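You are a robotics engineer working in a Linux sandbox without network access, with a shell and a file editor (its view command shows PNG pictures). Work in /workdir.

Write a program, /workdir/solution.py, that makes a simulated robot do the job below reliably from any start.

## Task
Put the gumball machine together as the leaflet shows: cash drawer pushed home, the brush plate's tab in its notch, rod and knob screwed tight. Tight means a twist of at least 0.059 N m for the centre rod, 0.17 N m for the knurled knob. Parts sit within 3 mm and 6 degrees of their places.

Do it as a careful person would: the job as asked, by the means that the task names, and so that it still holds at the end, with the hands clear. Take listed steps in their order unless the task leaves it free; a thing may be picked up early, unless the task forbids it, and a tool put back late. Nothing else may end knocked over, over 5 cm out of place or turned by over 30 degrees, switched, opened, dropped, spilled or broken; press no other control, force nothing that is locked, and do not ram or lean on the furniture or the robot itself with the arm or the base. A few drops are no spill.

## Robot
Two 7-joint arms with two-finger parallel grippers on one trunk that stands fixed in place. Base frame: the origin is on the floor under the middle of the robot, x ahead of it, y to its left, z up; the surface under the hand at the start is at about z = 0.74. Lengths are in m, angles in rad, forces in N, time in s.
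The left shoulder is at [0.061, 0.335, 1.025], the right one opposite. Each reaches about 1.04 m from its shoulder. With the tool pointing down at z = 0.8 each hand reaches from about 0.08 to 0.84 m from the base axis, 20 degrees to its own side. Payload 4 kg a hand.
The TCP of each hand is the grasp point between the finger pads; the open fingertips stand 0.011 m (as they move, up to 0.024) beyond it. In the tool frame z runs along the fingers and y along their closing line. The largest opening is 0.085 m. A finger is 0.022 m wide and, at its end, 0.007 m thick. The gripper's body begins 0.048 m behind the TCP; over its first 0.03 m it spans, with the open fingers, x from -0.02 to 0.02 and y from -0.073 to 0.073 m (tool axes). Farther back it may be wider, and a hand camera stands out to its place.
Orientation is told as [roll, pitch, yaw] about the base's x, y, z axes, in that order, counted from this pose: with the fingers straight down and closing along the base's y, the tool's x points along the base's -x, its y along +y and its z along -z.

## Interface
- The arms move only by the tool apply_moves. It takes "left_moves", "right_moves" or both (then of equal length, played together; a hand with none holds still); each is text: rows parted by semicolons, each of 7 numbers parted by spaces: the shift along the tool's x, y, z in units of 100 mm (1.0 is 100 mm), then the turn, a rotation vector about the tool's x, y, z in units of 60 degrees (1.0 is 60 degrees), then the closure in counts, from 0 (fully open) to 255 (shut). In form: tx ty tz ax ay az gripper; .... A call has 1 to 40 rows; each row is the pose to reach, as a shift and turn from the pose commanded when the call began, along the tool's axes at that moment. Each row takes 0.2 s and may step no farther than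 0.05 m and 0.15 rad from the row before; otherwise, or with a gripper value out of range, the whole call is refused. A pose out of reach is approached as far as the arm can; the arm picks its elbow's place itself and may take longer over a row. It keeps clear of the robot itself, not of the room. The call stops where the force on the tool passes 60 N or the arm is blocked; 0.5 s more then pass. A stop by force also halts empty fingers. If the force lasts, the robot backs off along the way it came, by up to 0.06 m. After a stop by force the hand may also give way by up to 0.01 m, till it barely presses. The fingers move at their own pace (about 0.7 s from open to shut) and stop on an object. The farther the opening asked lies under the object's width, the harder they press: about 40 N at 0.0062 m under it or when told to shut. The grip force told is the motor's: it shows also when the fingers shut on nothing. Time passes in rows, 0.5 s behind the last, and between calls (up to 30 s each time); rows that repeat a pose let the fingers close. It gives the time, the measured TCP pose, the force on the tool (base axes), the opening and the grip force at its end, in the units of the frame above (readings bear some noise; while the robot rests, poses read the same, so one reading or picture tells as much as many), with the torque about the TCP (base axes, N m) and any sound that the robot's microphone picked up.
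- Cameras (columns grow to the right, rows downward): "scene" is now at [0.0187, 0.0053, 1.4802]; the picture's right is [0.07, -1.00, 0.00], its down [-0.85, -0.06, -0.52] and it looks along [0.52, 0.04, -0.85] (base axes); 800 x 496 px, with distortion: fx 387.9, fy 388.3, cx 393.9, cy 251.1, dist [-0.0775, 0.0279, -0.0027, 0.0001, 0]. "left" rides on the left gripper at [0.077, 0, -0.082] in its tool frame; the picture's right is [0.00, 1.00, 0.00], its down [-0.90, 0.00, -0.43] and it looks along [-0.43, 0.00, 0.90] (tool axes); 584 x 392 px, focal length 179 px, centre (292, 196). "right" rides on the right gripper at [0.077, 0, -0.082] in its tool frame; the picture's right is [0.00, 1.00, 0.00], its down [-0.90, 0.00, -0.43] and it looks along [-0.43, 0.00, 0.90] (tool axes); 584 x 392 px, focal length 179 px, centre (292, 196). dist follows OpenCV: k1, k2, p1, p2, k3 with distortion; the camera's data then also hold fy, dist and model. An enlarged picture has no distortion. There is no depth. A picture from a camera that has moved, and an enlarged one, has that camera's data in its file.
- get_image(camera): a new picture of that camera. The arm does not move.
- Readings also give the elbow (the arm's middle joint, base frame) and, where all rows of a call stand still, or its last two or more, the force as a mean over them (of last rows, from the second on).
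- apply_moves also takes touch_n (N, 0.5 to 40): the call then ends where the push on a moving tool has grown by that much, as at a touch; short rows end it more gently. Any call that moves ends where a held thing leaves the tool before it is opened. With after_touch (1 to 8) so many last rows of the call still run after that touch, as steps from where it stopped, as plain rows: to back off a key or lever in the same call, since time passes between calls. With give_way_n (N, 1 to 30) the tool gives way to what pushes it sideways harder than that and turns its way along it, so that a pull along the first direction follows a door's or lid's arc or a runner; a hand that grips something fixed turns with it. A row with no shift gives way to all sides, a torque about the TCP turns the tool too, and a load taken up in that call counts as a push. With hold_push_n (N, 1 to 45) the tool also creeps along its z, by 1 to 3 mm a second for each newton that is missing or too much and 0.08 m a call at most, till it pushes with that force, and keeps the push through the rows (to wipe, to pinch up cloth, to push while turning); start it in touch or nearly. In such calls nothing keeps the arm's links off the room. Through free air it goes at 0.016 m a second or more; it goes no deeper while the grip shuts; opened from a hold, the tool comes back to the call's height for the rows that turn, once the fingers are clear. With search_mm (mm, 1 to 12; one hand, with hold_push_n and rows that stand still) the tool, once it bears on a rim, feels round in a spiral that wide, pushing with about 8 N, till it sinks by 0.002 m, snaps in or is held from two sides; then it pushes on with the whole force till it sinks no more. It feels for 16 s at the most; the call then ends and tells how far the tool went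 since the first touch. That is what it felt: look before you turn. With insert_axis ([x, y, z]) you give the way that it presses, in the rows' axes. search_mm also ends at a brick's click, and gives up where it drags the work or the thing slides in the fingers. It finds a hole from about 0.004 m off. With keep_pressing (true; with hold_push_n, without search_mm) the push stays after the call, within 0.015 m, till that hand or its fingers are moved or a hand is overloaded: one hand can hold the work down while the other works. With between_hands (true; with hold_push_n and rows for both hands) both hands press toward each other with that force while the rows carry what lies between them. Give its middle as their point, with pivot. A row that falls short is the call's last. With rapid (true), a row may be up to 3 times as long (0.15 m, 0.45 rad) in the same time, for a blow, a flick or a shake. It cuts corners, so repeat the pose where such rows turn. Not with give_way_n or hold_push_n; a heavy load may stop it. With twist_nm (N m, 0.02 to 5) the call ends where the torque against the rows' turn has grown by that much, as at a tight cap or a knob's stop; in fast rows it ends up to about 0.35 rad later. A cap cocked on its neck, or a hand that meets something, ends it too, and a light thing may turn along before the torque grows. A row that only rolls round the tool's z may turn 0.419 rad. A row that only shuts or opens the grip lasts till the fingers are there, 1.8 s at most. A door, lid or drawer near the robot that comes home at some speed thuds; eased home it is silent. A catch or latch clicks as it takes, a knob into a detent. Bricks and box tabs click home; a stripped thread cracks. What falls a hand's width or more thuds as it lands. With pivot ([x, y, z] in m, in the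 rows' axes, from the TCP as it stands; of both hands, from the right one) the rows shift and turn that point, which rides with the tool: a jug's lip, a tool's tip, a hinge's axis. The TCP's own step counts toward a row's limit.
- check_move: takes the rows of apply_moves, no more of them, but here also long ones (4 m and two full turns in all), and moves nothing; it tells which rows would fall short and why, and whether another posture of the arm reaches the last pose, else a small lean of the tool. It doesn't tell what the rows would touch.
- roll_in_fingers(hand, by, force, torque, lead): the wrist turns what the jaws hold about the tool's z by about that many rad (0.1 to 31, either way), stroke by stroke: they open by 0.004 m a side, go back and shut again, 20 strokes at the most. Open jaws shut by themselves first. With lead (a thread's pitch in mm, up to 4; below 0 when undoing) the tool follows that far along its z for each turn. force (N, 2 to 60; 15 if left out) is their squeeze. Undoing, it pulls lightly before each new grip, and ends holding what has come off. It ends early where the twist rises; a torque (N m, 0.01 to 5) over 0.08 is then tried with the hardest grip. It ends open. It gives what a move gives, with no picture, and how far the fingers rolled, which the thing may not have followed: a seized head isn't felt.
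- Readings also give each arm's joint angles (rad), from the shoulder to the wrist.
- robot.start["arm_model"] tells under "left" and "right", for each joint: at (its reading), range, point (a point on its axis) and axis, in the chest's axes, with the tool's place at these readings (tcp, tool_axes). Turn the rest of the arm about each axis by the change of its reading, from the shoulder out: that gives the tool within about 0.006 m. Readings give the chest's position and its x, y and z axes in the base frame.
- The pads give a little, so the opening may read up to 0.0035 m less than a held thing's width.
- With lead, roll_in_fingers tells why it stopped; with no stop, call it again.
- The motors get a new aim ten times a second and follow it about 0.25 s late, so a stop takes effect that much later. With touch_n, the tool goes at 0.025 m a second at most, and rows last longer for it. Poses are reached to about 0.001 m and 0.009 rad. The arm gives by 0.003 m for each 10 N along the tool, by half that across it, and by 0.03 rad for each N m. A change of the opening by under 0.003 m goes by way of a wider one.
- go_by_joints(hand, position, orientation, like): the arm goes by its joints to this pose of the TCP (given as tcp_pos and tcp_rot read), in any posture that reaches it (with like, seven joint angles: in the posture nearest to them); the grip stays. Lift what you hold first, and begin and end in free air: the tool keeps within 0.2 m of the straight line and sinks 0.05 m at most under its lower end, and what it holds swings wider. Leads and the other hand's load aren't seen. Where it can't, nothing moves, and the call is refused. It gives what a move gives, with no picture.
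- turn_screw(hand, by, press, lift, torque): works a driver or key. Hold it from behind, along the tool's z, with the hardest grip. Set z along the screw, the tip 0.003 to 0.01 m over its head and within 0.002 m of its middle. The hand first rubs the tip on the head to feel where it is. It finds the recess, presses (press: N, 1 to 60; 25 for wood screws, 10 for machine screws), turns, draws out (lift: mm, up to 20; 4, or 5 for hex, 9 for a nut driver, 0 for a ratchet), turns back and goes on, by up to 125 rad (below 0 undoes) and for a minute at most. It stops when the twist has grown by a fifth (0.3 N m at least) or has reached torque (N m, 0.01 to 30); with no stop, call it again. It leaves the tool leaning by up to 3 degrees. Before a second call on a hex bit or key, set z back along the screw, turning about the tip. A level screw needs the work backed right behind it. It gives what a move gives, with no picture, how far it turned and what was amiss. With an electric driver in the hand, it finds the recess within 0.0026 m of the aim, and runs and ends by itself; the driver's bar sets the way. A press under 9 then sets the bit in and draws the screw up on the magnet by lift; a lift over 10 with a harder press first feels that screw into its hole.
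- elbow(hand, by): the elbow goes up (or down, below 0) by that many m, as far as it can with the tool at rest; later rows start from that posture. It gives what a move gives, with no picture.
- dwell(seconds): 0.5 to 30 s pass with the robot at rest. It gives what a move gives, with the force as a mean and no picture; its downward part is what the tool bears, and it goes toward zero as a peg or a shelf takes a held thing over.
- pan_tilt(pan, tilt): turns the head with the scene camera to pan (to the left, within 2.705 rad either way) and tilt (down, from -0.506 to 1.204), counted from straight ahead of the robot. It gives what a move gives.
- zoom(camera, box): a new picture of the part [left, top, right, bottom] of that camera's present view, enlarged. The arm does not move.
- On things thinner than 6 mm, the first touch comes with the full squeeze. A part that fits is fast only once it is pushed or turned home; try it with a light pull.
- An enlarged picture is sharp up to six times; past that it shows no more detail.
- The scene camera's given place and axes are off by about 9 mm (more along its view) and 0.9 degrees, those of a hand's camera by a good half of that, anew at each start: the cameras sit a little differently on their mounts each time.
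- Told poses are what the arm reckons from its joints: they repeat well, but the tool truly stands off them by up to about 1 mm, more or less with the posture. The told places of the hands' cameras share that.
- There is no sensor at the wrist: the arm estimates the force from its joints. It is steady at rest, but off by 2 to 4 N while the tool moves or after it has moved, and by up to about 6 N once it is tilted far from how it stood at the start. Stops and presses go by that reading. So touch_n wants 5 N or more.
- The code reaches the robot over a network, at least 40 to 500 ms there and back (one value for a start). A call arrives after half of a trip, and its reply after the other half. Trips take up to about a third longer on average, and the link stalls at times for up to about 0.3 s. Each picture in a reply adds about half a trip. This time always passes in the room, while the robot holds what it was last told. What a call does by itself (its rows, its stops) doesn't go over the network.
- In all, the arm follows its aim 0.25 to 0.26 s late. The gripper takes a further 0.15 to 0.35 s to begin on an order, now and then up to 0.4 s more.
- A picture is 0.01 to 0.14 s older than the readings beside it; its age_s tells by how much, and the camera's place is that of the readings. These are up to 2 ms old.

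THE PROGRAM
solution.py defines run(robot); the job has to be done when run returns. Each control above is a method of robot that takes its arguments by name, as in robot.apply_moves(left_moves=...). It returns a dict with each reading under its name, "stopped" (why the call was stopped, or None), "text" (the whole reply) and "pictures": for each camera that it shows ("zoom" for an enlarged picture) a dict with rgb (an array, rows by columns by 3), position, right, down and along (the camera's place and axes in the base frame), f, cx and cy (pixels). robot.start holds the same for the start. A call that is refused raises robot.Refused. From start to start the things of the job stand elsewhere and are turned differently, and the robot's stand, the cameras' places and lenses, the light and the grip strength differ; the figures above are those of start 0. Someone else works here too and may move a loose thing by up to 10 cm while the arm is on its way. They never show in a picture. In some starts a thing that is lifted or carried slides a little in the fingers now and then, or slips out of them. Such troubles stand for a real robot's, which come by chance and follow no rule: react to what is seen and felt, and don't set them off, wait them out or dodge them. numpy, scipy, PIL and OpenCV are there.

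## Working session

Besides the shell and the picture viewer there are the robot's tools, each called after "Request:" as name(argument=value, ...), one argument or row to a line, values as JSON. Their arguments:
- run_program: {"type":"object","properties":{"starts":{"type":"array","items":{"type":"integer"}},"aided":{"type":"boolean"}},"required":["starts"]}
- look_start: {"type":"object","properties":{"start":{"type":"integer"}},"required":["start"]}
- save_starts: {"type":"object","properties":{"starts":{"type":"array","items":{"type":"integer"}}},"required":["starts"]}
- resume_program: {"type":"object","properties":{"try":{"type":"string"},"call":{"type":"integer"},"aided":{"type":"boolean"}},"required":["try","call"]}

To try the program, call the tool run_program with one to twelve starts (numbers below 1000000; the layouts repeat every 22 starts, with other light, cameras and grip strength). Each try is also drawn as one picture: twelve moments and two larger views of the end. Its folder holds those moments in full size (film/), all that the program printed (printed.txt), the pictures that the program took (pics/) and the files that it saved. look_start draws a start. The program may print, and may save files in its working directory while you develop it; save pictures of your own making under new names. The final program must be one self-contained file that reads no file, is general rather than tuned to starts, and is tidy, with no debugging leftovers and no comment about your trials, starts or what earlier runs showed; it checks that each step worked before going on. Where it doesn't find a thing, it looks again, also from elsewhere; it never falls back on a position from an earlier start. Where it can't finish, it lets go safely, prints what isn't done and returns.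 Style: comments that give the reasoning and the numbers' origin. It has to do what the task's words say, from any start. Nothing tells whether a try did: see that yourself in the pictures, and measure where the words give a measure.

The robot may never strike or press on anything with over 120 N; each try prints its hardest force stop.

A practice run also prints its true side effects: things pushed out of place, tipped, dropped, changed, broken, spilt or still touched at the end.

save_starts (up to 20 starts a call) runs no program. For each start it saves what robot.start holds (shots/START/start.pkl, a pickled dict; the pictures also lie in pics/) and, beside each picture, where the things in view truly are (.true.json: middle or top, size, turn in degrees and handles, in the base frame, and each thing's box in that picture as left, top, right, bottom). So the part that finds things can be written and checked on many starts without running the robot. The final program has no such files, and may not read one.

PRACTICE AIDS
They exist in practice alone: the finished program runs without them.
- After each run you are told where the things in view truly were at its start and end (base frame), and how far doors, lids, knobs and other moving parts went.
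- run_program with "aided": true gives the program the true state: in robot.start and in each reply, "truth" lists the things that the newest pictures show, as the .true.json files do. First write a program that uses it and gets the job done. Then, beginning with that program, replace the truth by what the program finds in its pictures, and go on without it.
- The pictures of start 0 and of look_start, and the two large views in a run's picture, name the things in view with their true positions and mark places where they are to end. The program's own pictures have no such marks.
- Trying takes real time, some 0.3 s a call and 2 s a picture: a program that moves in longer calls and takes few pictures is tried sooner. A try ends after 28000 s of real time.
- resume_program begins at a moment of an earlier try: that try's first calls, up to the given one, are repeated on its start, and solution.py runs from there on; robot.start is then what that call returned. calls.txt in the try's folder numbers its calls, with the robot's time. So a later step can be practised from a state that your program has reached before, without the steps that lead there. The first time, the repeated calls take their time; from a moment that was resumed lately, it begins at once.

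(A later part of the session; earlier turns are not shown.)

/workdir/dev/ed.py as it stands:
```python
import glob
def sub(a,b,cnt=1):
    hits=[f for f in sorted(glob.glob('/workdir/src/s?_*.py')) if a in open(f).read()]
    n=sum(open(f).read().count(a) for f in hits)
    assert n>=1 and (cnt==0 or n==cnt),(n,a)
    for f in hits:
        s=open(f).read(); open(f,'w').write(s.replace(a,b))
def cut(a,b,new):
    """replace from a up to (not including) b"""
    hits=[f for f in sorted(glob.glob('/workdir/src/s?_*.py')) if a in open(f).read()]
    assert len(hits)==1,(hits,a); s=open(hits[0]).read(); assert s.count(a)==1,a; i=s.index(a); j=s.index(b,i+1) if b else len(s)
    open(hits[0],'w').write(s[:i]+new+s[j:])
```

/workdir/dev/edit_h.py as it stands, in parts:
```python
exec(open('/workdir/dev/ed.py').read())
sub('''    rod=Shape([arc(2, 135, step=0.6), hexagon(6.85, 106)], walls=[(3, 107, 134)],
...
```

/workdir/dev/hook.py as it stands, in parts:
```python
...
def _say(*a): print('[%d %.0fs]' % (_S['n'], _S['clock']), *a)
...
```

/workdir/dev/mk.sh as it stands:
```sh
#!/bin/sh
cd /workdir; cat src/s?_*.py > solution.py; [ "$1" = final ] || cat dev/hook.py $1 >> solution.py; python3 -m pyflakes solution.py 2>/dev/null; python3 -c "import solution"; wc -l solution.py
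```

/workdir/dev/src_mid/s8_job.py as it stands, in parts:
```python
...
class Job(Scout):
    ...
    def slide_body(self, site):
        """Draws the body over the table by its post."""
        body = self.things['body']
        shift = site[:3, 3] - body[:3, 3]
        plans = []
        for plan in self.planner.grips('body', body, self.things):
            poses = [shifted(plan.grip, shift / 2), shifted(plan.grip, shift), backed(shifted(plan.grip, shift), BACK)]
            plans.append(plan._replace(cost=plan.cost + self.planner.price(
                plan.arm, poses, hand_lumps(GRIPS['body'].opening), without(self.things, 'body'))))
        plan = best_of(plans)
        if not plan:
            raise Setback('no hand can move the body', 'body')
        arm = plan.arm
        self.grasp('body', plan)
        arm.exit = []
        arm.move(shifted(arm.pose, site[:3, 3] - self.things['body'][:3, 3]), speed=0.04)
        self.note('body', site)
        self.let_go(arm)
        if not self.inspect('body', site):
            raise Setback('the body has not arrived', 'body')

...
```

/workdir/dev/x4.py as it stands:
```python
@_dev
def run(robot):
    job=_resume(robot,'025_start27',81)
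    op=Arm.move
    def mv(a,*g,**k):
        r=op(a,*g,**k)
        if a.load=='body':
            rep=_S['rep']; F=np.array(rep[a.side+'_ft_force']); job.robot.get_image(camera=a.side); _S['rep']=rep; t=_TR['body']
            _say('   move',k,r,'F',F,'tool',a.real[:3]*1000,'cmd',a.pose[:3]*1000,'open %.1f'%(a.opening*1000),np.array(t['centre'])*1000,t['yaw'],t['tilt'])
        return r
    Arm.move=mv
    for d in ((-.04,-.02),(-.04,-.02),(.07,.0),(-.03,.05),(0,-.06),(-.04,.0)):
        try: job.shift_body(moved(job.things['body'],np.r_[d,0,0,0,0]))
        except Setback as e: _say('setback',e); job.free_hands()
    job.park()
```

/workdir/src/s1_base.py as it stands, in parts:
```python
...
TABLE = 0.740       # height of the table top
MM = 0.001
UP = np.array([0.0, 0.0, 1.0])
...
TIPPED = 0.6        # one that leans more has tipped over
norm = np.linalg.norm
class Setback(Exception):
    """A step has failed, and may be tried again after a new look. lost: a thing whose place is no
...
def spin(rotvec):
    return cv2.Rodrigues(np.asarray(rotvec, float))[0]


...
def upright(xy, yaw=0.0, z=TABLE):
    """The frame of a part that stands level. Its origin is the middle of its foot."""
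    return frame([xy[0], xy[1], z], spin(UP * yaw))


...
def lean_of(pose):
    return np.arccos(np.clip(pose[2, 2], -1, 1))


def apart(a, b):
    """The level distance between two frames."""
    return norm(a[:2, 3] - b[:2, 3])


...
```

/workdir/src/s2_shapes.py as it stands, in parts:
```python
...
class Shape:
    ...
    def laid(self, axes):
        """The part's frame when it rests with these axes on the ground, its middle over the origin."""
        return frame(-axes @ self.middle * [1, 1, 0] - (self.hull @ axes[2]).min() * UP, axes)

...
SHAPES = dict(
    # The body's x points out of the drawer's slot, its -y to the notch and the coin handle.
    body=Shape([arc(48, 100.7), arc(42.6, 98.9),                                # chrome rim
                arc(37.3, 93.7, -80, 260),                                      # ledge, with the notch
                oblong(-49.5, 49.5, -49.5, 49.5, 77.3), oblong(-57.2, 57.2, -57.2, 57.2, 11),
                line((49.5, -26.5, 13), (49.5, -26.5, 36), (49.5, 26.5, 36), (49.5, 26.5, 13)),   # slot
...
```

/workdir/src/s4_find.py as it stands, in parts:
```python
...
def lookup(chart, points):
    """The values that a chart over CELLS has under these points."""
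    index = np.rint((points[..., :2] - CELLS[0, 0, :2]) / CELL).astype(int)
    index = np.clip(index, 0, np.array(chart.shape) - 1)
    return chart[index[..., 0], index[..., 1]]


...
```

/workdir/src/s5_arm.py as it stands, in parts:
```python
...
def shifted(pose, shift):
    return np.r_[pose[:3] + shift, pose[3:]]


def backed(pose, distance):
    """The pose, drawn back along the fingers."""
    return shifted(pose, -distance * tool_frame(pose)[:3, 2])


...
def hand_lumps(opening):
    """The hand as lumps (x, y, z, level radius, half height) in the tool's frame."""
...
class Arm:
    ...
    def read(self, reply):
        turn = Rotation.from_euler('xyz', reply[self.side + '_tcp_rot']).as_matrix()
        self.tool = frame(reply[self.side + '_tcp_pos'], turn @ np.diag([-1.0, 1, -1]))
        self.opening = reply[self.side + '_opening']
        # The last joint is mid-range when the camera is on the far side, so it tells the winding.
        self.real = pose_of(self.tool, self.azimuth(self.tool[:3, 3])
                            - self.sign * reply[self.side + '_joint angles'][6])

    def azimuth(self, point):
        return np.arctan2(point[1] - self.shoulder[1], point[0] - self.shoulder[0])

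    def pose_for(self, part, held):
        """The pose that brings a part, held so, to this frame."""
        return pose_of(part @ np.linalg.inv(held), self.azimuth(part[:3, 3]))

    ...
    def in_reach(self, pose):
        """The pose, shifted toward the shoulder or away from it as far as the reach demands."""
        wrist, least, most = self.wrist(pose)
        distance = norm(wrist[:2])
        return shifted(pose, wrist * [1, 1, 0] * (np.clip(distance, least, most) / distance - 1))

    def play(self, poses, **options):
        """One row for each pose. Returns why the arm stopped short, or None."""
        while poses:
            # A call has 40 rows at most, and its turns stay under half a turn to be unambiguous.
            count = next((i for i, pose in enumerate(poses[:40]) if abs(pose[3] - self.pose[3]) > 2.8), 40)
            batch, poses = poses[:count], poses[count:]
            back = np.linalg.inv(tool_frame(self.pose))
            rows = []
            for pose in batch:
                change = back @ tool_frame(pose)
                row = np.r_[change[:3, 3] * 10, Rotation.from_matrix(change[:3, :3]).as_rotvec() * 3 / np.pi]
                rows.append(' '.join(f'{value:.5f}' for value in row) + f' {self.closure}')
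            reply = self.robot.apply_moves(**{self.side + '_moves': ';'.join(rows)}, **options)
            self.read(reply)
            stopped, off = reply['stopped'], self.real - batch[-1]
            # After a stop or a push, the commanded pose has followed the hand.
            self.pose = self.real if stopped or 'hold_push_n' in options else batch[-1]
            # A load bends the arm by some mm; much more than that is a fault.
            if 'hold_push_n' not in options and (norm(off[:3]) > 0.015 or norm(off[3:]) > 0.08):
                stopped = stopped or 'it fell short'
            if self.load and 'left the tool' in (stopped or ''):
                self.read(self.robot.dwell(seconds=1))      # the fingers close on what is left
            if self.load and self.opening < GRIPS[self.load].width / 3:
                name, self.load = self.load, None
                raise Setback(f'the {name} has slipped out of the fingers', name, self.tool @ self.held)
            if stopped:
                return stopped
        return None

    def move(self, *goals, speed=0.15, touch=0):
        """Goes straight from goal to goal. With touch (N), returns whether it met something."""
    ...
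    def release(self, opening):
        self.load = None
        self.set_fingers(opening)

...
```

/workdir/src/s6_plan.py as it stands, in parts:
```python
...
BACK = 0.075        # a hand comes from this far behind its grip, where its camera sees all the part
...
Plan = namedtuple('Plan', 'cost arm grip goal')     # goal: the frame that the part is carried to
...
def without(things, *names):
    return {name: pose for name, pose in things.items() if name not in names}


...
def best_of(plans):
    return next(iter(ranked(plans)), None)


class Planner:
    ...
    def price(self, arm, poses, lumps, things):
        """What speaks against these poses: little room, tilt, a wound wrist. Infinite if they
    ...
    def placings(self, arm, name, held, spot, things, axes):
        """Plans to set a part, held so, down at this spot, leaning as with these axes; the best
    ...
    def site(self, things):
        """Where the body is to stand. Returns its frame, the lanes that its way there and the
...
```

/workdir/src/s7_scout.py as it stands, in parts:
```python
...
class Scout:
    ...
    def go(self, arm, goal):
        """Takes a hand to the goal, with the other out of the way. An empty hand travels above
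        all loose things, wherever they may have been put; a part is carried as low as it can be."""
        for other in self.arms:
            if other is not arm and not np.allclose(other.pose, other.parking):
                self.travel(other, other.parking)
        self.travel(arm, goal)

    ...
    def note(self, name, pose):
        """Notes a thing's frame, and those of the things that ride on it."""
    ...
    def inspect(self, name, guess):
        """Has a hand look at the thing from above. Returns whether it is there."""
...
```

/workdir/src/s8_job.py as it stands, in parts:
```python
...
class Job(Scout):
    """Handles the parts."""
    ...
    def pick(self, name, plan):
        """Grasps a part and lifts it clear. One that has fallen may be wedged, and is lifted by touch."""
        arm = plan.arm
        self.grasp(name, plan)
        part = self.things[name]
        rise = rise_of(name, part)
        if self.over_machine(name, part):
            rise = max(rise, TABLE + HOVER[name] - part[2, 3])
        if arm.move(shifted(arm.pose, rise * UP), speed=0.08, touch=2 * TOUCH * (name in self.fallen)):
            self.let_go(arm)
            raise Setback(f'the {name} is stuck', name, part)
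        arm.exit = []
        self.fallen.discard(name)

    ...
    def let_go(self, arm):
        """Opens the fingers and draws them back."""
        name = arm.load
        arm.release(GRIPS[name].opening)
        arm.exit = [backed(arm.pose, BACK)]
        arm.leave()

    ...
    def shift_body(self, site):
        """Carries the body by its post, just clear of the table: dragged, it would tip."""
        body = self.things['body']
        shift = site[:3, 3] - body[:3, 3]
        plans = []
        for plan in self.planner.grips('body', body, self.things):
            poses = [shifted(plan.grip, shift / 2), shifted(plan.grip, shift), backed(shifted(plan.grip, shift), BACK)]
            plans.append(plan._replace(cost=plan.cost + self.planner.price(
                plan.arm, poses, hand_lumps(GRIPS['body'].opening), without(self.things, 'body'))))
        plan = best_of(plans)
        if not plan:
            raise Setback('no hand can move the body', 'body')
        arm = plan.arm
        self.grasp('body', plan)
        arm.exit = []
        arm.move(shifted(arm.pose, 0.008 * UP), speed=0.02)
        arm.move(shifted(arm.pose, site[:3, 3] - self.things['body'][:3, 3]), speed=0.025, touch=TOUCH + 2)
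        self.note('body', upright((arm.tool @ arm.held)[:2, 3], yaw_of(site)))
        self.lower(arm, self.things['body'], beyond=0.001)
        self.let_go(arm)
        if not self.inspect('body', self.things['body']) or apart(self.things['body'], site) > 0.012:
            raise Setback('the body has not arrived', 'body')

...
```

Request:
resume_program(
  try="025_start27",
  call=81,
  aided=true,
)

```text
start 27: the program ran to its end; ended at 411 s after 119 calls; force stops 0; side effects: none; picture: runs/028_start27/film.png
truly, at the start (base frame, m): gumball machine body middle [0.57, 0.021, 0.797], turned -62.0 degrees; cash drawer middle [0.554, -0.286, 0.752], turned 130.0 degrees; dispensing wheel middle [0.727, 0.125, 0.753], turned 123.0 degrees; brush plate middle [0.548, 0.173, 0.747], turned 167.0 degrees; machine globe middle [0.685, 0.253, 0.796], turned -88.0 degrees; top ring middle [0.817, -0.007, 0.746], turned -91.0 degrees; machine lid middle [0.75, -0.261, 0.753], turned -95.0 degrees; centre rod middle [0.705, -0.081, 0.819], turned -85.0 degrees; knurled knob middle [0.556, -0.163, 0.749], turned 171.0 degrees; peg block middle [0.705, -0.081, 0.753], turned -85.0 degrees
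truly, at the end (base frame, m): gumball machine body middle [0.515, -0.009, 0.797], turned -64.0 degrees; cash drawer middle [0.554, -0.286, 0.752], turned 130.0 degrees; dispensing wheel middle [0.727, 0.125, 0.753], turned 123.0 degrees; brush plate middle [0.548, 0.173, 0.747], turned 167.0 degrees; machine globe middle [0.685, 0.253, 0.796], turned -88.0 degrees; top ring middle [0.817, -0.007, 0.746], turned -91.0 degrees; machine lid middle [0.75, -0.261, 0.753], turned -95.0 degrees; centre rod middle [0.705, -0.081, 0.819], turned -85.0 degrees; knurled knob middle [0.556, -0.163, 0.749], turned 171.0 degrees; gumball refill carton middle [0.93, -0.315, 0.89], turned -91.0 degrees; toffee carton middle [0.93, 0.425, 0.89], turned -93.0 degrees
 'touch': 8} True F [-2.3  3.7  1.4] tool [539.8  12.3 850.9] cmd [539.8  12.3 850.9] open 13.5 [536.   9. 797.] -62.0 0
[149 319s]    move {'speed': 0.012, 'touch': 6} False F [-1.   3.6  1.6] tool [539.6  12.4 850.8] cmd [538.9  12.4 850.1] open 13.5 [536.   9. 797.] -62.0 0
[149 319s]   lowered short -0.3 off [ 0.7 -0.2] F [-1.   3.6  1.6]
[154 326s]   measure body m 0.71/1.00 lean 0.0 err [-0.1 -0.7  0. ] y-179.9 tt0
[154 326s]   inspected body True err [-0.1 -0.7  0. ] y0.1 tt0
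[154 326s] setback the body has not arrived
[154 326s] SLIDE [  0. -60.]
[154 326s] GRASP body left h -0.59 t 0.00 cost 0.00
[158 333s]   grasp body m 0.66/0.95 lean 0.0 err [-0.3 -0.6  0. ] y0.1 tt0
[161 340s]   opening 13.5
[163 342s]    move {'speed': 0.02} False F [  3.8  -1.  -12.2] tool [542.2  10.4 852.1] cmd [541.   11.2 858.7] open 13.5 [536.   9. 797.] -62.0 0
[165 344s]    move {'speed': 0.025, 'touch': 8} True F [ 1.  -2.5  1.6] tool [540.6  -7.8 852.1] cmd [540.6  -7.8 852.1] open 13.5 [534.  -9. 797.] -62.0 0
[167 345s]    move {'speed': 0.012, 'touch': 6} False F [ 0.9 -3.   1.2] tool [540.6  -7.7 852.1] cmd [539.9  -7.3 851. ] open 13.5 [534.  -9. 797.] -62.0 0
[167 345s]   lowered short 0.1 off [ 0.4 -0.5] F [ 0.9 -3.   1.2]
[172 352s]   measure body m 0.70/1.00 lean 0.0 err [-0.2 -0.7  0. ] y-179.8 tt0
[172 352s]   inspected body True err [-0.2 -0.7  0. ] y0.2 tt0
[172 352s] setback the body has not arrived
[172 352s] SLIDE [-40.   0.]
[172 352s] GRASP body right h 0.60 t 0.00 cost 0.00
[177 368s]   grasp body m 0.79/0.91 lean 0.0 err [-0.2 -0.3  0. ] y-0.1 tt0
[180 375s]   opening 14.0
[182 376s]    move {'speed': 0.02} False F [  3.5   0.3 -14.3] tool [540.9  -5.  853.8] cmd [539.1  -6.4 858.7] open 14.0 [533. -10. 797.] -62.0 0
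[184 379s]    move {'speed': 0.025, 'touch': 8} True F [-2.8 -0.5  1.9] tool [523.7  -4.4 853.8] cmd [523.7  -4.4 853.8] open 14.0 [515.  -9. 797.] -64.0 0
[186 380s]    move {'speed': 0.012, 'touch': 6} False F [-3.2  1.1  3.5] tool [523.4  -4.6 853.8] cmd [522.8  -5.1 852.5] open 13.5 [515.  -9. 797.] -64.0 0
[186 380s]   lowered short 0.3 off [1.2 1. ] F [-3.2  1.1  3.5]
[191 387s]   measure body m 0.73/0.98 lean 0.0 err [0.1 0.1 0. ] y-179.5 tt0
[194 394s]   measure body m 0.72/1.00 lean 0.0 err [0.2 0.1 0. ] y-89.5 tt0
[197 403s]   measure body m 0.73/1.00 lean 0.0 err [-0.  0.  0.] y-89.5 tt0
[197 403s]   inspected body True err [-0.  0.  0.] y0.5 tt0
[197 403s] setback the body has not arrived
[198 411s] END real 166s cpu 25s
```

```bash
cd /workdir; grep -E "move |SLIDE|GRASP|setback" runs/028_start27/printed.txt | cut -c1-200
```

```text
[81 0s] SLIDE [-40. -20.]
[81 0s] GRASP body right h 0.61 t 0.00 cost 0.00
[90 227s]    move {'speed': 0.02} False F [  3.4   1.9 -10.7] tool [574.6  23.8 850.8] cmd [575.1  24.5 858.7] open 14.0 [569.  21. 797.] -62.0 0
[92 230s]    move {'speed': 0.025, 'touch': 8} True F [-0.6 -1.5 -3.4] tool [551.1  12.  851. ] cmd [551.1  12.  851. ] open 14.0 [546.   9. 797.] -62.0 0
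[94 231s]    move {'speed': 0.012, 'touch': 6} False F [-1.8 -2.1 -2.1] tool [551.1  12.  851. ] cmd [551.3  11.7 849.8] open 14.0 [546.   9. 797.] -62.0 0
[99 239s] setback the body has not arrived
[99 239s] SLIDE [-40. -20.]
[99 239s] GRASP body right h 0.62 t 0.00 cost 0.00
[108 254s]    move {'speed': 0.02} False F [  2.7   3.7 -11.7] tool [552.4  12.7 853.4] cmd [551.3  11.7 858.7] open 14.0 [546.   9. 797.] -62.0 0
[110 256s]    move {'speed': 0.025, 'touch': 8} True F [-6.  -2.5 -0.1] tool [545.2   7.7 853.2] cmd [545.2   7.7 853.2] open 14.0 [538.   3. 797.] -62.0 0
[112 257s]    move {'speed': 0.012, 'touch': 6} False F [-6.4 -1.2  0.8] tool [545.2   7.7 853.2] cmd [544.9   7.2 852.3] open 14.0 [538.   3. 797.] -62.0 0
[117 265s] setback the body has not arrived
[117 265s] SLIDE [70.  0.]
[117 265s] GRASP body left h -0.60 t 0.00 cost 0.00
[127 289s]    move {'speed': 0.02} False F [  0.5  -3.5 -11.6] tool [541.1   8.2 849.7] cmd [543.6   5.7 858.7] open 13.5 [538.   4. 797.] -62.0 0
[129 291s]    move {'speed': 0.025, 'touch': 8} True F [ 3.  -1.5  0.4] tool [544.8   8.4 849.7] cmd [544.8   8.4 849.7] open 13.5 [541.   4. 797.] -62.0 0
[131 293s]    move {'speed': 0.012, 'touch': 6} False F [ 3.8 -1.6  0.6] tool [544.5   8.5 849.7] cmd [543.6   8.8 848.6] open 13.5 [541.   4. 797.] -62.0 0
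[136 300s] setback the body has not arrived
[136 300s] SLIDE [-30.  50.]
[136 300s] GRASP body left h -0.59 t 0.00 cost 0.00
[145 316s]    move {'speed': 0.02} False F [  2.9  -0.1 -12.4] tool [543.9   8.1 851. ] cmd [546.8   6.9 858.7] open 13.5 [540.   5. 797.] -62.0 0
[147 317s]    move {'speed': 0.025, 'touch': 8} True F [-2.3  3.7  1.4] tool [539.8  12.3 850.9] cmd [539.8  12.3 850.9] open 13.5 [536.   9. 797.] -62.0 0
[149 319s]    move {'speed': 0.012, 'touch': 6} False F [-1.   3.6  1.6] tool [539.6  12.4 850.8] cmd [538.9  12.4 850.1] open 13.5 [536.   9. 797.] -62.0 0
[154 326s] setback the body has not arrived
[154 326s] SLIDE [  0. -60.]
[154 326s] GRASP body left h -0.59 t 0.00 cost 0.00
[163 342s]    move {'speed': 0.02} False F [  3.8  -1.  -12.2] tool [542.2  10.4 852.1] cmd [541.   11.2 858.7] open 13.5 [536.   9. 797.] -62.0 0
[165 344s]    move {'speed': 0.025, 'touch': 8} True F [ 1.  -2.5  1.6] tool [540.6  -7.8 852.1] cmd [540.6  -7.8 852.1] open 13.5 [534.  -9. 797.] -62.0 0
[167 345s]    move {'speed': 0.012, 'touch': 6} False F [ 0.9 -3.   1.2] tool [540.6  -7.7 852.1] cmd [539.9  -7.3 851. ] open 13.5 [534.  -9. 797.] -62.0 0
[172 352s] setback the body has not arrived
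[172 352s] SLIDE [-40.   0.]
[172 352s] GRASP body right h 0.60 t 0.00 cost 0.00
[182 376s]    move {'speed': 0.02} False F [  3.5   0.3 -14.3] tool [540.9  -5.  853.8] cmd [539.1  -6.4 858.7] open 14.0 [533. -10. 797.] -62.0 0
[184 379s]    move {'speed': 0.025, 'touch': 8} True F [-2.8 -0.5  1.9] tool [523.7  -4.4 853.8] cmd [523.7  -4.4 853.8] open 14.0 [515.  -9. 797.] -64.0 0
[186 380s]    move {'speed': 0.012, 'touch': 6} False F [-3.2  1.1  3.5] tool [523.4  -4.6 853.8] cmd [522.8  -5.1 852.5] open 13.5 [515.  -9. 797.] -64.0 0
[197 403s] setback the body has not arrived
```

```bash
cd /workdir; cat > /tmp/e.py <<'EOF'
exec(open('/workdir/dev/ed.py').read())
cut("""        arm.move(shifted(arm.pose, 0.008 * UP), speed=0.02)""","""        self.let_go(arm)
        if not self.inspect('body', s""","""        end = shifted(arm.pose, site[:3, 3] - self.things['body'][:3, 3])
        for goal in (shifted(arm.pose, 0.014 * UP), shifted(end, 0.014 * UP), end):     # the arm sags by 8 mm
            arm.move(goal, speed=0.03)
        self.note('body', site)
""")
sub("""        if not self.inspect('body', self.things['body']) or apart(self.things['body'], site) > 0.012:""","""        if not self.inspect('body', site):""")
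EOF
python3 /tmp/e.py; sed -i 's/for d in ((-.04,-.02),(-.04,-.02),/for d in ((-.04,-.02),/' dev/x4.py; sh dev/mk.sh dev/x4.py
```

```text
2209 solution.py
```

Request:
resume_program(
  try="025_start27",
  call=81,
  aided=true,
)

```text
start 27: the program ran to its end; ended at 376 s after 95 calls; force stops 0; side effects: none; picture: runs/029_start27/film.png
truly, at the start (base frame, m): gumball machine body middle [0.57, 0.021, 0.797], turned -62.0 degrees; cash drawer middle [0.554, -0.286, 0.752], turned 130.0 degrees; dispensing wheel middle [0.727, 0.125, 0.753], turned 123.0 degrees; brush plate middle [0.548, 0.173, 0.747], turned 167.0 degrees; machine globe middle [0.685, 0.253, 0.796], turned -88.0 degrees; top ring middle [0.817, -0.007, 0.746], turned -91.0 degrees; machine lid middle [0.75, -0.261, 0.753], turned -95.0 degrees; centre rod middle [0.705, -0.081, 0.819], turned -85.0 degrees; knurled knob middle [0.556, -0.163, 0.749], turned 171.0 degrees; peg block middle [0.705, -0.081, 0.753], turned -85.0 degrees
truly, at the end (base frame, m): gumball machine body middle [0.534, -0.008, 0.797], turned -62.0 degrees; cash drawer middle [0.554, -0.286, 0.752], turned 130.0 degrees; dispensing wheel middle [0.727, 0.125, 0.753], turned 123.0 degrees; brush plate middle [0.548, 0.173, 0.747], turned 167.0 degrees; machine globe middle [0.685, 0.253, 0.796], turned -88.0 degrees; top ring middle [0.817, -0.007, 0.746], turned -91.0 degrees; machine lid middle [0.75, -0.261, 0.753], turned -95.0 degrees; centre rod middle [0.705, -0.081, 0.819], turned -85.0 degrees; knurled knob middle [0.556, -0.163, 0.749], turned 171.0 degrees; gumball refill carton middle [0.93, -0.315, 0.89], turned -91.0 degrees; toffee carton middle [0.93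, 0.425, 0.89], turned -93.0 degrees
n 13.5 [601.   3. 797.] -62.0 0
[118 276s]   measure body m 0.71/1.00 lean 0.0 err [-0.7 -0.3  0. ] y-0.5 tt0
[118 276s]   inspected body True err [-0.7 -0.3  0. ] y-0.5 tt0
[118 276s] SLIDE [-30.  50.]
[118 276s] GRASP body left h -0.54 t 0.00 cost 0.00
[122 282s]   grasp body m 0.69/0.96 lean 0.0 err [-0.5 -0.2  0. ] y-0.5 tt0
[125 289s]   opening 14.0
[127 291s]    move {'speed': 0.03} False F [ -0.9   1.7 -16.1] tool [603.8   8.1 850.8] cmd [605.8   5.6 864.7] open 14.0 [598.   5. 797.] -62.0 0
[129 295s]    move {'speed': 0.03} False F [ -0.8  -0.6 -18.8] tool [575.5  56.1 864.5] cmd [575.6  55.5 864.7] open 14.0 [571.  53. 810.] -60.0 1
[131 297s]    move {'speed': 0.03} False F [  0.2  -1.1 -15.7] tool [576.8  56.  852.3] cmd [575.6  55.5 850.7] open 14.0 [572.  53. 798.] -60.0 1
[136 305s]   measure body m 0.73/1.00 lean 0.0 err [ 0.4 -0.5  0. ] y-0.2 tt0
[136 305s]   inspected body True err [ 0.4 -0.5  0. ] y-0.2 tt0
[136 305s] SLIDE [  0. -60.]
[136 305s] GRASP body right h 0.65 t 0.00 cost 0.00
[141 320s]   grasp body m 0.77/0.91 lean 0.0 err [0.5 0.1 0. ] y-0.1 tt0
[144 326s]   opening 14.0
[146 328s]    move {'speed': 0.03} False F [  0.6   1.3 -11.7] tool [576.5  53.8 851.2] cmd [577.7  56.1 864.7] open 14.0 [571.  50. 797.] -60.0 0
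[148 331s]    move {'speed': 0.03} False F [  0.3   0.  -18.2] tool [576.1  -6.  851.8] cmd [577.6  -4.5 864.7] open 13.5 [571.  -9. 798.] -61.0 0
[150 334s]    move {'speed': 0.03} False F [ 4.7 -0.7 -1.4] tool [578.8  -4.1 851.4] cmd [577.6  -4.5 850.7] open 13.5 [573.  -7. 797.] -61.0 0
[155 342s]   measure body m 0.71/1.00 lean 0.0 err [ 0.1 -0.4  0. ] y89.9 tt0
[155 342s]   inspected body True err [ 0.1 -0.4  0. ] y-0.1 tt0
[155 342s] SLIDE [-40.   0.]
[155 342s] GRASP body right h 0.57 t 0.00 cost 0.00
[159 348s]   grasp body m 0.75/0.92 lean 0.0 err [ 0.3 -0.2  0. ] y-0.3 tt0
[162 355s]   opening 14.0
[164 356s]    move {'speed': 0.03} False F [ -0.1   2.  -18.2] tool [576.8  -6.1 853. ] cmd [578.6  -4.3 864.7] open 14.0 [572.  -9. 800.] -61.0 0
[166 360s]    move {'speed': 0.03} False F [ -0.1   0.  -20.3] tool [538.7  -4.3 865.3] cmd [538.3  -4.5 864.7] open 14.0 [534.  -7. 811.] -61.0 1
[168 362s]    move {'speed': 0.03} False F [  1.4  -0.1 -18.6] tool [538.6  -4.5 851.4] cmd [538.3  -4.5 850.7] open 14.0 [534.  -8. 797.] -61.0 0
[173 369s]   measure body m 0.71/0.98 lean 0.0 err [-0.2  0.5  0. ] y-179.6 tt0
[173 369s]   inspected body True err [-0.2  0.5  0. ] y0.4 tt0
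[174 376s] END real 136s cpu 12s
```

```bash
cd /workdir; grep -E "move |SLIDE|GRASP|setback|!" runs/029_start27/printed.txt | cut -c1-200
```

```text
[81 0s] SLIDE [-40. -20.]
[81 0s] GRASP body right h 0.61 t 0.00 cost 0.00
[90 225s]    move {'speed': 0.03} False F [  0.2  -1.3 -15.7] tool [573.5  22.2 850.5] cmd [575.2  24.5 864.7] open 14.0 [568.  20. 797.] -62.0 0
[92 229s]    move {'speed': 0.03} False F [ -1.    1.1 -17.9] tool [535.4   4.7 864.7] cmd [535.1   4.3 864.7] open 14.0 [531.   2. 811.] -62.0 1
[94 231s]    move {'speed': 0.03} False F [  1.9   0.3 -14.7] tool [535.6   4.6 851.5] cmd [535.1   4.3 850.7] open 14.0 [531.   1. 798.] -62.0 1
[99 239s] SLIDE [70.  0.]
[99 239s] GRASP body left h -0.61 t 0.00 cost 0.00
[109 263s]    move {'speed': 0.03} False F [ -1.2   0.5 -17.8] tool [536.4   6.2 855.6] cmd [536.7   4.2 864.7] open 13.5 [531.   3. 802.] -63.0 1
[111 266s]    move {'speed': 0.03} False F [ -1.9  -0.2 -14.7] tool [603.    6.3 851.2] cmd [606.6   4.4 864.7] open 13.5 [597.   4. 797.] -63.0 0
[113 268s]    move {'speed': 0.03} False F [ -6.2   2.5 -10.5] tool [606.2   5.6 851.2] cmd [606.6   4.4 850.7] open 13.5 [601.   3. 797.] -62.0 0
[118 276s] SLIDE [-30.  50.]
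[118 276s] GRASP body left h -0.54 t 0.00 cost 0.00
[127 291s]    move {'speed': 0.03} False F [ -0.9   1.7 -16.1] tool [603.8   8.1 850.8] cmd [605.8   5.6 864.7] open 14.0 [598.   5. 797.] -62.0 0
[129 295s]    move {'speed': 0.03} False F [ -0.8  -0.6 -18.8] tool [575.5  56.1 864.5] cmd [575.6  55.5 864.7] open 14.0 [571.  53. 810.] -60.0 1
[131 297s]    move {'speed': 0.03} False F [  0.2  -1.1 -15.7] tool [576.8  56.  852.3] cmd [575.6  55.5 850.7] open 14.0 [572.  53. 798.] -60.0 1
[136 305s] SLIDE [  0. -60.]
[136 305s] GRASP body right h 0.65 t 0.00 cost 0.00
[146 328s]    move {'speed': 0.03} False F [  0.6   1.3 -11.7] tool [576.5  53.8 851.2] cmd [577.7  56.1 864.7] open 14.0 [571.  50. 797.] -60.0 0
[148 331s]    move {'speed': 0.03} False F [  0.3   0.  -18.2] tool [576.1  -6.  851.8] cmd [577.6  -4.5 864.7] open 13.5 [571.  -9. 798.] -61.0 0
[150 334s]    move {'speed': 0.03} False F [ 4.7 -0.7 -1.4] tool [578.8  -4.1 851.4] cmd [577.6  -4.5 850.7] open 13.5 [573.  -7. 797.] -61.0 0
[155 342s] SLIDE [-40.   0.]
[155 342s] GRASP body right h 0.57 t 0.00 cost 0.00
[164 356s]    move {'speed': 0.03} False F [ -0.1   2.  -18.2] tool [576.8  -6.1 853. ] cmd [578.6  -4.3 864.7] open 14.0 [572.  -9. 800.] -61.0 0
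[166 360s]    move {'speed': 0.03} False F [ -0.1   0.  -20.3] tool [538.7  -4.3 865.3] cmd [538.3  -4.5 864.7] open 14.0 [534.  -7. 811.] -61.0 1
[168 362s]    move {'speed': 0.03} False F [  1.4  -0.1 -18.6] tool [538.6  -4.5 851.4] cmd [538.3  -4.5 850.7] open 14.0 [534.  -8. 797.] -61.0 0
```

```bash
cd /workdir; cat > /tmp/e.py <<'EOF'
exec(open('/workdir/dev/ed.py').read())
sub("""        for goal in (shifted(arm.pose, 0.014 * UP), shifted(end, 0.014 * UP), end):     # the arm sags by 8 mm
            arm.move(goal, speed=0.03)
""","""        lift = 0.015 * UP       # the arm sags by nearly this before it bears the body's 18 N
        for goal in (shifted(arm.pose, lift), shifted(end, lift), shifted(end, -MM * UP)):
            arm.move(goal, speed=0.03)
""")
sub("""            # A load bends the arm by some mm; much more than that is a fault.
            if 'hold_push_n' not in options and (norm(off[:3]) > 0.015 or""","""            # The body's weight bends the arm by 15 mm; more than that is a fault.
            if 'hold_push_n' not in options and (norm(off[:3]) > 0.02 or""")
EOF
python3 /tmp/e.py
cat > dev/x5.py <<'EOF'
_LEFT = dict(rod=1, globe=1, knob=3)
_pick = Job.pick
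def _bad_pick(job, name, plan):
    was_tipped = lean_of(job.things[name]) > TIPPED
    if was_tipped: _LEFT[name] = 0
    _pick(job, name, plan)
    if not _LEFT.get(name): return
    arm = plan.arm; others = without(job.things, name)
    spots, free = job.planner.spots(name, others)
    edge = lookup(job.planner.table.top, spots)
    cost = 0.3 * norm(spots - arm.pose[:3], axis=1) - 6 * np.minimum(free, .1) - 5 * np.minimum(edge, .17)
    high = 0.07 if name == 'knob' else 0.004
    for i in np.argsort(cost)[:60]:
        ps = [p for lean in (1.05, -1.05) for p in job.planner.placings(arm, name, arm.held, spots[i] + high * UP, others, spin(lean * arm.tool[:3, 1]) @ job.things[name][:3, :3])] if name != 'knob' else []
        if name == 'knob':
            for lean in (1.05, -1.05):
                rest = SHAPES[name].laid(spin(lean * arm.tool[:3, 1]) @ job.things[name][:3, :3]); un = arm.pose_for(upright(spots[i]) @ rest, arm.held)[3]
                goal = upright(spots[i], arm.azimuth(spots[i]) - un, TABLE + high) @ rest; pose = arm.pose_for(goal, arm.held)
                ps.append(Plan(job.planner.price(arm, [pose, backed(pose, BACK)], hand_lumps(.046), others), arm, pose, goal))
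        p = best_of(ps)
        if p: break
    else:
        _say('NO MISHAP POSSIBLE', name); return
    _LEFT[name] -= 1
    job.go(arm, arm.in_reach(shifted(p.grip, .04 * UP))); arm.move(shifted(p.grip, .003 * UP), speed=.05)
    at = arm.tool @ arm.held
    arm.release(0.085); job.robot.dwell(seconds=1.5); arm.exit = [backed(arm.pose, BACK)]
    _say('FORCED MISHAP', name)
    raise Setback('forced', name, at)
Job.pick = _bad_pick
EOF
sh dev/mk.sh dev/x5.py
```

```text
2225 solution.py
```

Request:
run_program(
  starts=[28,30,31,33],
  aided=true,
)

```text
start 28: the program ran to its end; ended at 783 s after 300 calls; force stops 0; side effects: none; picture: runs/030_start28/film.png
truly, at the start (base frame, m): gumball machine body middle [0.587, 0.094, 0.797], turned 130.0 degrees; cash drawer middle [0.495, -0.078, 0.752], turned -94.0 degrees; dispensing wheel middle [0.43, 0.186, 0.753], turned -152.0 degrees; brush plate middle [0.478, 0.374, 0.747], turned 45.0 degrees; machine globe middle [0.615, 0.326, 0.796], turned 77.0 degrees; top ring middle [0.758, -0.088, 0.746], turned 52.0 degrees; machine lid middle [0.736, -0.326, 0.753], turned -155.0 degrees; centre rod middle [0.603, -0.101, 0.819], turned -98.0 degrees; knurled knob middle [0.44, 0.021, 0.749], turned -173.0 degrees; peg block middle [0.603, -0.101, 0.753], turned -98.0 degrees
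truly, at the end (base frame, m): gumball machine body middle [0.587, 0.094, 0.797], turned 130.0 degrees; cash drawer middle [0.567, 0.109, 0.764], turned 130.0 degrees; dispensing wheel middle [0.582, 0.09, 0.831], turned -155.0 degrees; brush plate middle [0.585, 0.091, 0.836], turned 130.0 degrees; machine globe middle [0.615, 0.326, 0.796], turned 77.0 degrees; top ring middle [0.758, -0.088, 0.746], turned 52.0 degrees; machine lid middle [0.736, -0.326, 0.753], turned -155.0 degrees; centre rod middle [0.548, -0.237, 0.746], turned -156.0 degrees; knurled knob middle [0.44, 0.021, 0.749], turned -173.0 degrees; gumball refill carton middle [0.88, -0.315, 0.89], turned -91.0 degrees; toffee carton middle [0.88, 0.425, 0.89], turned -93.0 degrees
19.3 tt90
[258 666s]   fallen rod mid [833.4 430.2 765.2] lean 109.5 true [ 548. -237.  746.] 90
[258 666s] ASIDE rod
Trying again: no hand can take the rod to a free place.
[258 666s] DOUBT rod 
[263 680s]   measure_fallen rod m 0.46/1.00 lean 109.8 err [280.5 731.5  61.7] y-17.9 tt90
[263 680s]   fallen rod mid [832.5 431.1 775.9] lean 109.8 true [ 548. -237.  746.] 90
[263 680s] ASIDE rod
Trying again: no hand can take the rod to a free place.
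[263 680s] DOUBT rod 
[268 694s]   measure_fallen rod m 0.41/1.00 lean 97.6 err [273.1 722.5  13.5] y-13.7 tt90
[268 694s]   fallen rod mid [824.9 418.7 741.6] lean 97.6 true [ 548. -237.  746.] 90
[268 694s] ASIDE rod
Trying again: no hand can take the rod to a free place.
[268 694s] DOUBT rod 
[273 708s]   measure_fallen rod m 0.39/1.00 lean 94.0 err [299.7 187.4   7. ] y-19.3 tt90
[273 708s]   fallen rod None true [ 548. -237.  746.] 90
[273 708s]   inspected rod False 
[277 719s]   measure_fallen rod m 0.30/1.00 lean 99.3 err [299.  603.6  26.8] y9.2 tt90
[277 719s]   fallen rod None true [ 548. -237.  746.] 90
[277 719s]   inspected rod False 
[280 725s]   measure_fallen rod m 0.40/1.00 lean 75.9 err [296.7 345.6  18.5] y12.6 tt90
[280 725s]   fallen rod mid [847.3 174.  772. ] lean 75.9 true [ 548. -237.  746.] 90
[280 725s] ASIDE rod
Trying again: no hand can take the rod to a free place.
[280 725s] DOUBT rod 
[285 739s]   measure_fallen rod m 0.40/1.00 lean 90.0 err [288.  605.3   9.1] y4.5 tt90
[285 739s]   fallen rod None true [ 548. -237.  746.] 90
[285 739s]   inspected rod False 
[289 750s]   measure_fallen rod m 0.46/1.00 lean 87.2 err [307.3 192.6  -0.9] y-16.7 tt90
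[289 750s]   fallen rod mid [ 852.4 -111.8  739.4] lean 87.2 true [ 548. -237.  746.] 90
[289 750s] ASIDE rod
Trying again: no hand can take the rod to a free place.
[289 750s] DOUBT rod 
[294 764s]   measure_fallen rod m 0.40/1.00 lean 90.0 err [286.3 745.    9.1] y7.2 tt90
[294 764s]   fallen rod mid [835.7 440.5 746.1] lean 90.0 true [ 548. -237.  746.] 90
[294 764s] ASIDE rod
Trying again: no hand can take the rod to a free place.
[294 764s] DOUBT rod 
[299 778s]   measure_fallen rod m 0.42/1.00 lean 111.4 err [280.7 737.   57.4] y-20.7 tt90
[299 778s]   fallen rod mid [832.8 437.3 769.8] lean 111.4 true [ 548. -237.  746.] 90
[299 778s] ASIDE rod
Trying again: no hand can take the rod to a free place.
[299 778s] DOUBT rod 
Giving up: too many steps have failed. Not done: rod, globe, ring, lid, knob.
[300 783s] END real 608s cpu 80s

start 30: the program ran to its end; ended at 775 s after 355 calls; force stops 0; side effects: none; picture: runs/030_start30/film.png
truly, at the start (base frame, m): gumball machine body middle [0.693, 0.282, 0.797], turned 167.0 degrees; cash drawer middle [0.647, -0.041, 0.752], turned 2.0 degrees; dispensing wheel middle [0.538, 0.194, 0.753], turned -18.0 degrees; brush plate middle [0.549, 0.39, 0.747], turned 161.0 degrees; machine globe middle [0.672, 0.505, 0.796], turned -2.0 degrees; top ring middle [0.72, 0.152, 0.746], turned 66.0 degrees; machine lid middle [0.585, -0.202, 0.753], turned 85.0 degrees; centre rod middle [0.661, 0.047, 0.819], turned -103.0 degrees; knurled knob middle [0.51, 0.07, 0.749], turned -94.0 degrees; peg block middle [0.661, 0.047, 0.753], turned -103.0 degrees
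truly, at the end (base frame, m): gumball machine body middle [0.693, 0.282, 0.797], turned 167.0 degrees; cash drawer middle [0.668, 0.282, 0.764], turned 166.0 degrees; dispensing wheel middle [0.692, 0.277, 0.831], turned -7.0 degrees; brush plate middle [0.693, 0.279, 0.836], turned 167.0 degrees; machine globe middle [0.672, 0.505, 0.796], turned -2.0 degrees; top ring middle [0.72, 0.152, 0.746], turned 66.0 degrees; machine lid middle [0.585, -0.202, 0.753], turned 85.0 degrees; centre rod middle [0.579, -0.04, 0.807], turned 118.0 degrees; knurled knob middle [0.51, 0.07, 0.749], turned -94.0 degrees; gumball refill carton middle [0.93, -0.215, 0.89], turned -91.0 degrees
 [952.  455.1 727.6] lean 98.8 true [579. -40. 807.] 0
[314 678s] ASIDE rod
Trying again: no hand can take the rod to a free place.
[314 678s] DOUBT rod 
[319 690s]   measure_fallen rod m 0.38/1.00 lean 90.0 err [262.5 361.4   6.1] y13.3 tt0
[319 690s]   fallen rod None true [579. -40. 807.] 0
[319 690s]   inspected rod False 
[322 697s]   measure_fallen rod m 0.00/0.64 lean 0.0 err [63.1 27.2  0. ] y13.4 tt0
[322 697s]   fallen rod None true [579. -40. 807.] 0
[322 697s]   inspected rod False 
[325 702s]   measure_fallen rod m 0.16/1.00 lean 90.0 err [269.9 296.7   6.1] y-21.1 tt0
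[325 702s]   fallen rod None true [579. -40. 807.] 0
[325 702s]   inspected rod False 
[325 702s] HUNT rod
[328 707s]   measure_fallen rod m 0.43/1.00 lean 87.4 err [304.1 490.4 -10.2] y-17.9 tt0
[328 707s]   fallen rod mid [950.5 451.1 732.8] lean 87.4 true [579. -40. 807.] 0
[328 707s] ASIDE rod
Trying again: no hand can take the rod to a free place.
[328 707s] DOUBT rod 
[333 719s]   measure_fallen rod m 0.38/1.00 lean 90.0 err [264.5 361.7   6.1] y13.3 tt0
[333 719s]   fallen rod None true [579. -40. 807.] 0
[333 719s]   inspected rod False 
[336 725s]   measure_fallen rod m 0.02/0.62 lean 0.0 err [64.1 28.7  0. ] y-8.8 tt0
[336 725s]   fallen rod None true [579. -40. 807.] 0
[336 725s]   inspected rod False 
[339 733s]   measure_fallen rod m 0.42/1.00 lean 0.4 err [318.6 493.5  38.7] y-13.8 tt0
[339 733s]   fallen rod mid [897.9 453.1 846.2] lean 0.4 true [579. -40. 807.] 0
[339 733s] ASIDE rod
Trying again: no hand can take the rod to a free place.
[339 733s] DOUBT rod 
[344 745s]   measure_fallen rod m 0.40/1.00 lean 99.8 err [258.8 362.8  37.9] y11.3 tt0
[344 745s]   fallen rod mid [903.2 335.1 766.4] lean 99.8 true [579. -40. 807.] 0
[344 745s] ASIDE rod
Trying again: no hand can take the rod to a free place.
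[344 745s] DOUBT rod 
[349 758s]   measure_fallen rod m 0.41/1.00 lean 80.0 err [268.9 359.1  -0.9] y-19.9 tt0
[349 758s]   fallen rod mid [912.9 333.2 750.9] lean 80.0 true [579. -40. 807.] 0
[349 758s] ASIDE rod
Trying again: no hand can take the rod to a free place.
[349 758s] DOUBT rod 
[354 770s]   measure_fallen rod m 0.41/1.00 lean 80.2 err [271.  358.7 -13. ] y-19.9 tt0
[354 770s]   fallen rod mid [915.  332.8 738.4] lean 80.2 true [579. -40. 807.] 0
[354 770s] ASIDE rod
Trying again: no hand can take the rod to a free place.
[354 770s] DOUBT rod 
Giving up: too many steps have failed. Not done: rod, globe, ring, lid, knob.
[355 775s] END real 656s cpu 92s

start 31: the program ran to its end; ended at 666 s after 304 calls; force stops 0; side effects: none; picture: runs/030_start31/film.png
truly, at the start (base frame, m): gumball machine body middle [0.518, 0.087, 0.797], turned -110.0 degrees; cash drawer middle [0.565, -0.241, 0.752], turned 133.0 degrees; dispensing wheel middle [0.531, 0.247, 0.753], turned 89.0 degrees; brush plate middle [0.465, 0.35, 0.747], turned 92.0 degrees; machine globe middle [0.692, 0.16, 0.796], turned 96.0 degrees; top ring middle [0.711, -0.026, 0.746], turned 88.0 degrees; machine lid middle [0.704, -0.266, 0.753], turned 155.0 degrees; centre rod middle [0.59, -0.058, 0.819], turned -120.0 degrees; knurled knob middle [0.753, -0.134, 0.749], turned -145.0 degrees; peg block middle [0.59, -0.058, 0.753], turned -120.0 degrees
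truly, at the end (base frame, m): gumball machine body middle [0.518, 0.087, 0.797], turned -111.0 degrees; cash drawer middle [0.515, 0.062, 0.764], turned -110.0 degrees; dispensing wheel middle [0.524, 0.085, 0.831], turned 71.0 degrees; brush plate middle [0.521, 0.086, 0.836], turned -111.0 degrees; machine globe middle [0.692, 0.16, 0.796], turned 96.0 degrees; top ring middle [0.711, -0.026, 0.746], turned 88.0 degrees; machine lid middle [0.704, -0.266, 0.753], turned 155.0 degrees; centre rod middle [0.548, -0.209, 0.746], turned 72.0 degrees; knurled knob middle [0.753, -0.134, 0.749], turned -145.0 degrees; gumball refill carton middle [0.88, -0.315, 0.89], turned -91.0 degrees; toffee carton middle [0.88, 0.425, 0.89], turned -93.0 degrees
[254 558s]   fallen rod mid [856.  -43.  746.1] lean 90.0 true [ 548. -209.  746.] 90
[254 558s] ASIDE rod
Trying again: no hand can take the rod to a free place.
[254 558s] DOUBT rod 
[259 571s]   measure_fallen rod m 0.39/1.00 lean 0.0 err [357.  -36.1   3. ] y9.9 tt90
[259 571s]   fallen rod None true [ 548. -209.  746.] 90
[259 571s]   inspected rod False 
[263 581s]   measure_fallen rod m 0.24/1.00 lean 90.0 err [304.  680.5   9.1] y24.9 tt90
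[263 581s]   fallen rod None true [ 548. -209.  746.] 90
[263 581s]   inspected rod False 
[266 587s]   measure_fallen rod m 0.35/1.00 lean 99.7 err [293. 237.  26.] y9.2 tt90
[266 587s]   fallen rod None true [ 548. -209.  746.] 90
[266 587s]   inspected rod False 
[266 587s] HUNT rod
[269 590s]   measure_fallen rod m 0.40/1.00 lean 90.0 err [306.4 235.    9.1] y19.2 tt90
[269 590s]   fallen rod None true [ 548. -209.  746.] 90
[269 590s]   inspected rod False 
[276 605s]   measure_fallen rod m 0.34/1.00 lean 97.4 err [371.9  -2.5  26.2] y-25.7 tt90
[276 605s]   fallen rod None true [ 548. -209.  746.] 90
[276 605s]   inspected rod False 
[282 614s]   measure_fallen rod m 0.37/1.00 lean 90.0 err [307.8 231.6   9.1] y19.2 tt90
[282 614s]   fallen rod None true [ 548. -209.  746.] 90
[282 614s]   inspected rod False 
[288 625s]   measure_fallen rod m 0.51/1.00 lean 94.6 err [ 63.5 -23.2  10.6] y-12.6 tt90
[288 625s]   fallen rod mid [ 547.4 -211.6  742.2] lean 94.6 true [ 548. -209.  746.] 90
[288 625s] ASIDE rod
Trying again: no hand can take the rod to a free place.
[288 625s] DOUBT rod 
[293 637s]   measure_fallen rod m 0.53/1.00 lean 80.8 err [280.6 -41.1  -5.3] y18.8 tt90
[293 637s]   fallen rod mid [ 895.1 -246.3  742.5] lean 80.8 true [ 548. -209.  746.] 90
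[293 637s] ASIDE rod
Trying again: no hand can take the rod to a free place.
[293 637s] DOUBT rod 
[298 650s]   measure_fallen rod m 0.52/1.00 lean 82.0 err [281.5 -42.  -13.3] y19.3 tt90
[298 650s]   fallen rod mid [ 896.3 -247.2  733.2] lean 82.0 true [ 548. -209.  746.] 90
[298 650s] ASIDE rod
Trying again: no hand can take the rod to a free place.
[298 650s] DOUBT rod 
[303 661s]   measure_fallen rod m 0.50/1.00 lean 80.5 err [281.2 -42.1 -14.2] y15.9 tt90
[303 661s]   fallen rod mid [ 895.6 -245.7  734. ] lean 80.5 true [ 548. -209.  746.] 90
[303 661s] ASIDE rod
Trying again: no hand can take the rod to a free place.
[303 661s] DOUBT rod 
Giving up: too many steps have failed. Not done: rod, globe, ring, lid, knob.
[304 666s] END real 572s cpu 87s

start 33: the program ran to its end; ended at 677 s after 284 calls; force stops 0; side effects: none; picture: runs/030_start33/film.png
truly, at the start (base frame, m): gumball machine body middle [0.542, -0.026, 0.797], turned -60.0 degrees; cash drawer middle [0.452, -0.32, 0.752], turned -49.0 degrees; dispensing wheel middle [0.738, 0.061, 0.753], turned 34.0 degrees; brush plate middle [0.588, 0.174, 0.747], turned 143.0 degrees; machine globe middle [0.612, 0.398, 0.796], turned 68.0 degrees; top ring middle [0.446, -0.18, 0.746], turned 168.0 degrees; machine lid middle [0.626, -0.314, 0.753], turned -159.0 degrees; centre rod middle [0.688, -0.123, 0.819], turned -82.0 degrees; knurled knob middle [0.705, -0.053, 0.749], turned -176.0 degrees; peg block middle [0.688, -0.123, 0.753], turned -82.0 degrees; gumball refill carton middle [0.88, -0.315, 0.89], turned -91.0 degrees
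truly, at the end (base frame, m): gumball machine body middle [0.503, -0.027, 0.797], turned -60.0 degrees; cash drawer middle [0.52, -0.045, 0.764], turned -60.0 degrees; dispensing wheel middle [0.509, -0.024, 0.831], turned 51.0 degrees; brush plate middle [0.506, -0.025, 0.836], turned -61.0 degrees; machine globe middle [0.612, 0.398, 0.796], turned 68.0 degrees; top ring middle [0.446, -0.18, 0.746], turned 168.0 degrees; machine lid middle [0.626, -0.314, 0.753], turned -159.0 degrees; centre rod middle [0.646, 0.073, 0.746], turned 15.0 degrees; knurled knob middle [0.705, -0.053, 0.749], turned -176.0 degrees; gumball refill carton middle [0.88, -0.315, 0.89], turned -91.0 degrees; toffee carton middle [0.88, 0.425, 0.89], turned -93.0 degrees
r [177.6 172.    9.1] y15.3 tt90
[243 565s]   fallen rod None true [646.  73. 746.] 90
[243 565s]   inspected rod False 
[247 576s]   measure_fallen rod m 0.47/1.00 lean 81.8 err [ 181.4 -103.     9.5] y-7.0 tt90
[247 576s]   fallen rod mid [826.5 -96.8 756.1] lean 81.8 true [646.  73. 746.] 90
[247 576s] ASIDE rod
Trying again: no hand can take the rod to a free place.
[247 576s] DOUBT rod 
[252 590s]   measure_fallen rod m 0.43/1.00 lean 90.0 err [176.5  47.2   9.1] y14.9 tt90
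[252 590s]   fallen rod mid [822.6 187.7 746.1] lean 90.0 true [646.  73. 746.] 90
[252 590s] ASIDE rod
Trying again: no hand can take the rod to a free place.
[252 590s] DOUBT rod 
[257 603s]   measure_fallen rod m 0.40/1.00 lean 90.0 err [ 178.1 -103.6    9.1] y15.6 tt90
[257 603s]   fallen rod None true [646.  73. 746.] 90
[257 603s]   inspected rod False 
[260 612s]   measure_fallen rod m 0.42/1.00 lean 89.0 err [174.3  46.   13.6] y28.2 tt90
[260 612s]   fallen rod mid [819.2 186.4 751.7] lean 89.0 true [646.  73. 746.] 90
[260 612s] ASIDE rod
Trying again: no hand can take the rod to a free place.
[260 612s] DOUBT rod 
[265 626s]   measure_fallen rod m 0.43/1.00 lean 90.0 err [176.3  47.3   9.1] y14.9 tt90
[265 626s]   fallen rod mid [822.4 187.8 746.1] lean 90.0 true [646.  73. 746.] 90
[265 626s] ASIDE rod
Trying again: no hand can take the rod to a free place.
[265 626s] DOUBT rod 
[270 638s]   measure_fallen rod m 0.42/1.00 lean 90.0 err [ 314.2 -318.1    9.1] y-15.0 tt90
[270 638s]   fallen rod mid [ 892.7 -245.1  746.1] lean 90.0 true [646.  73. 746.] 90
[270 638s] ASIDE rod
Trying again: no hand can take the rod to a free place.
[270 638s] DOUBT rod 
[275 650s]   measure_fallen rod m 0.43/1.00 lean 90.0 err [176.6  47.5   9.1] y15.0 tt90
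[275 650s]   fallen rod mid [822.6 188.  746.1] lean 90.0 true [646.  73. 746.] 90
[275 650s] ASIDE rod
Trying again: no hand can take the rod to a free place.
[275 650s] DOUBT rod 
[280 663s]   measure_fallen rod m 0.40/1.00 lean 13.4 err [ 253.  -302.2    2.5] y12.0 tt90
[280 663s]   fallen rod None true [646.  73. 746.] 90
[280 663s]   inspected rod False 
[283 670s]   measure_fallen rod m 0.41/1.00 lean 16.9 err [191.1 188.8 -36.4] y-28.1 tt90
[283 670s]   fallen rod mid [855.9 256.6 765.2] lean 16.9 true [646.  73. 746.] 90
[283 670s] ASIDE rod
Trying again: no hand can take the rod to a free place.
[283 670s] DOUBT rod 
Giving up: too many steps have failed. Not done: rod, globe, ring, lid, knob.
[284 677s] END real 537s cpu 77s
```

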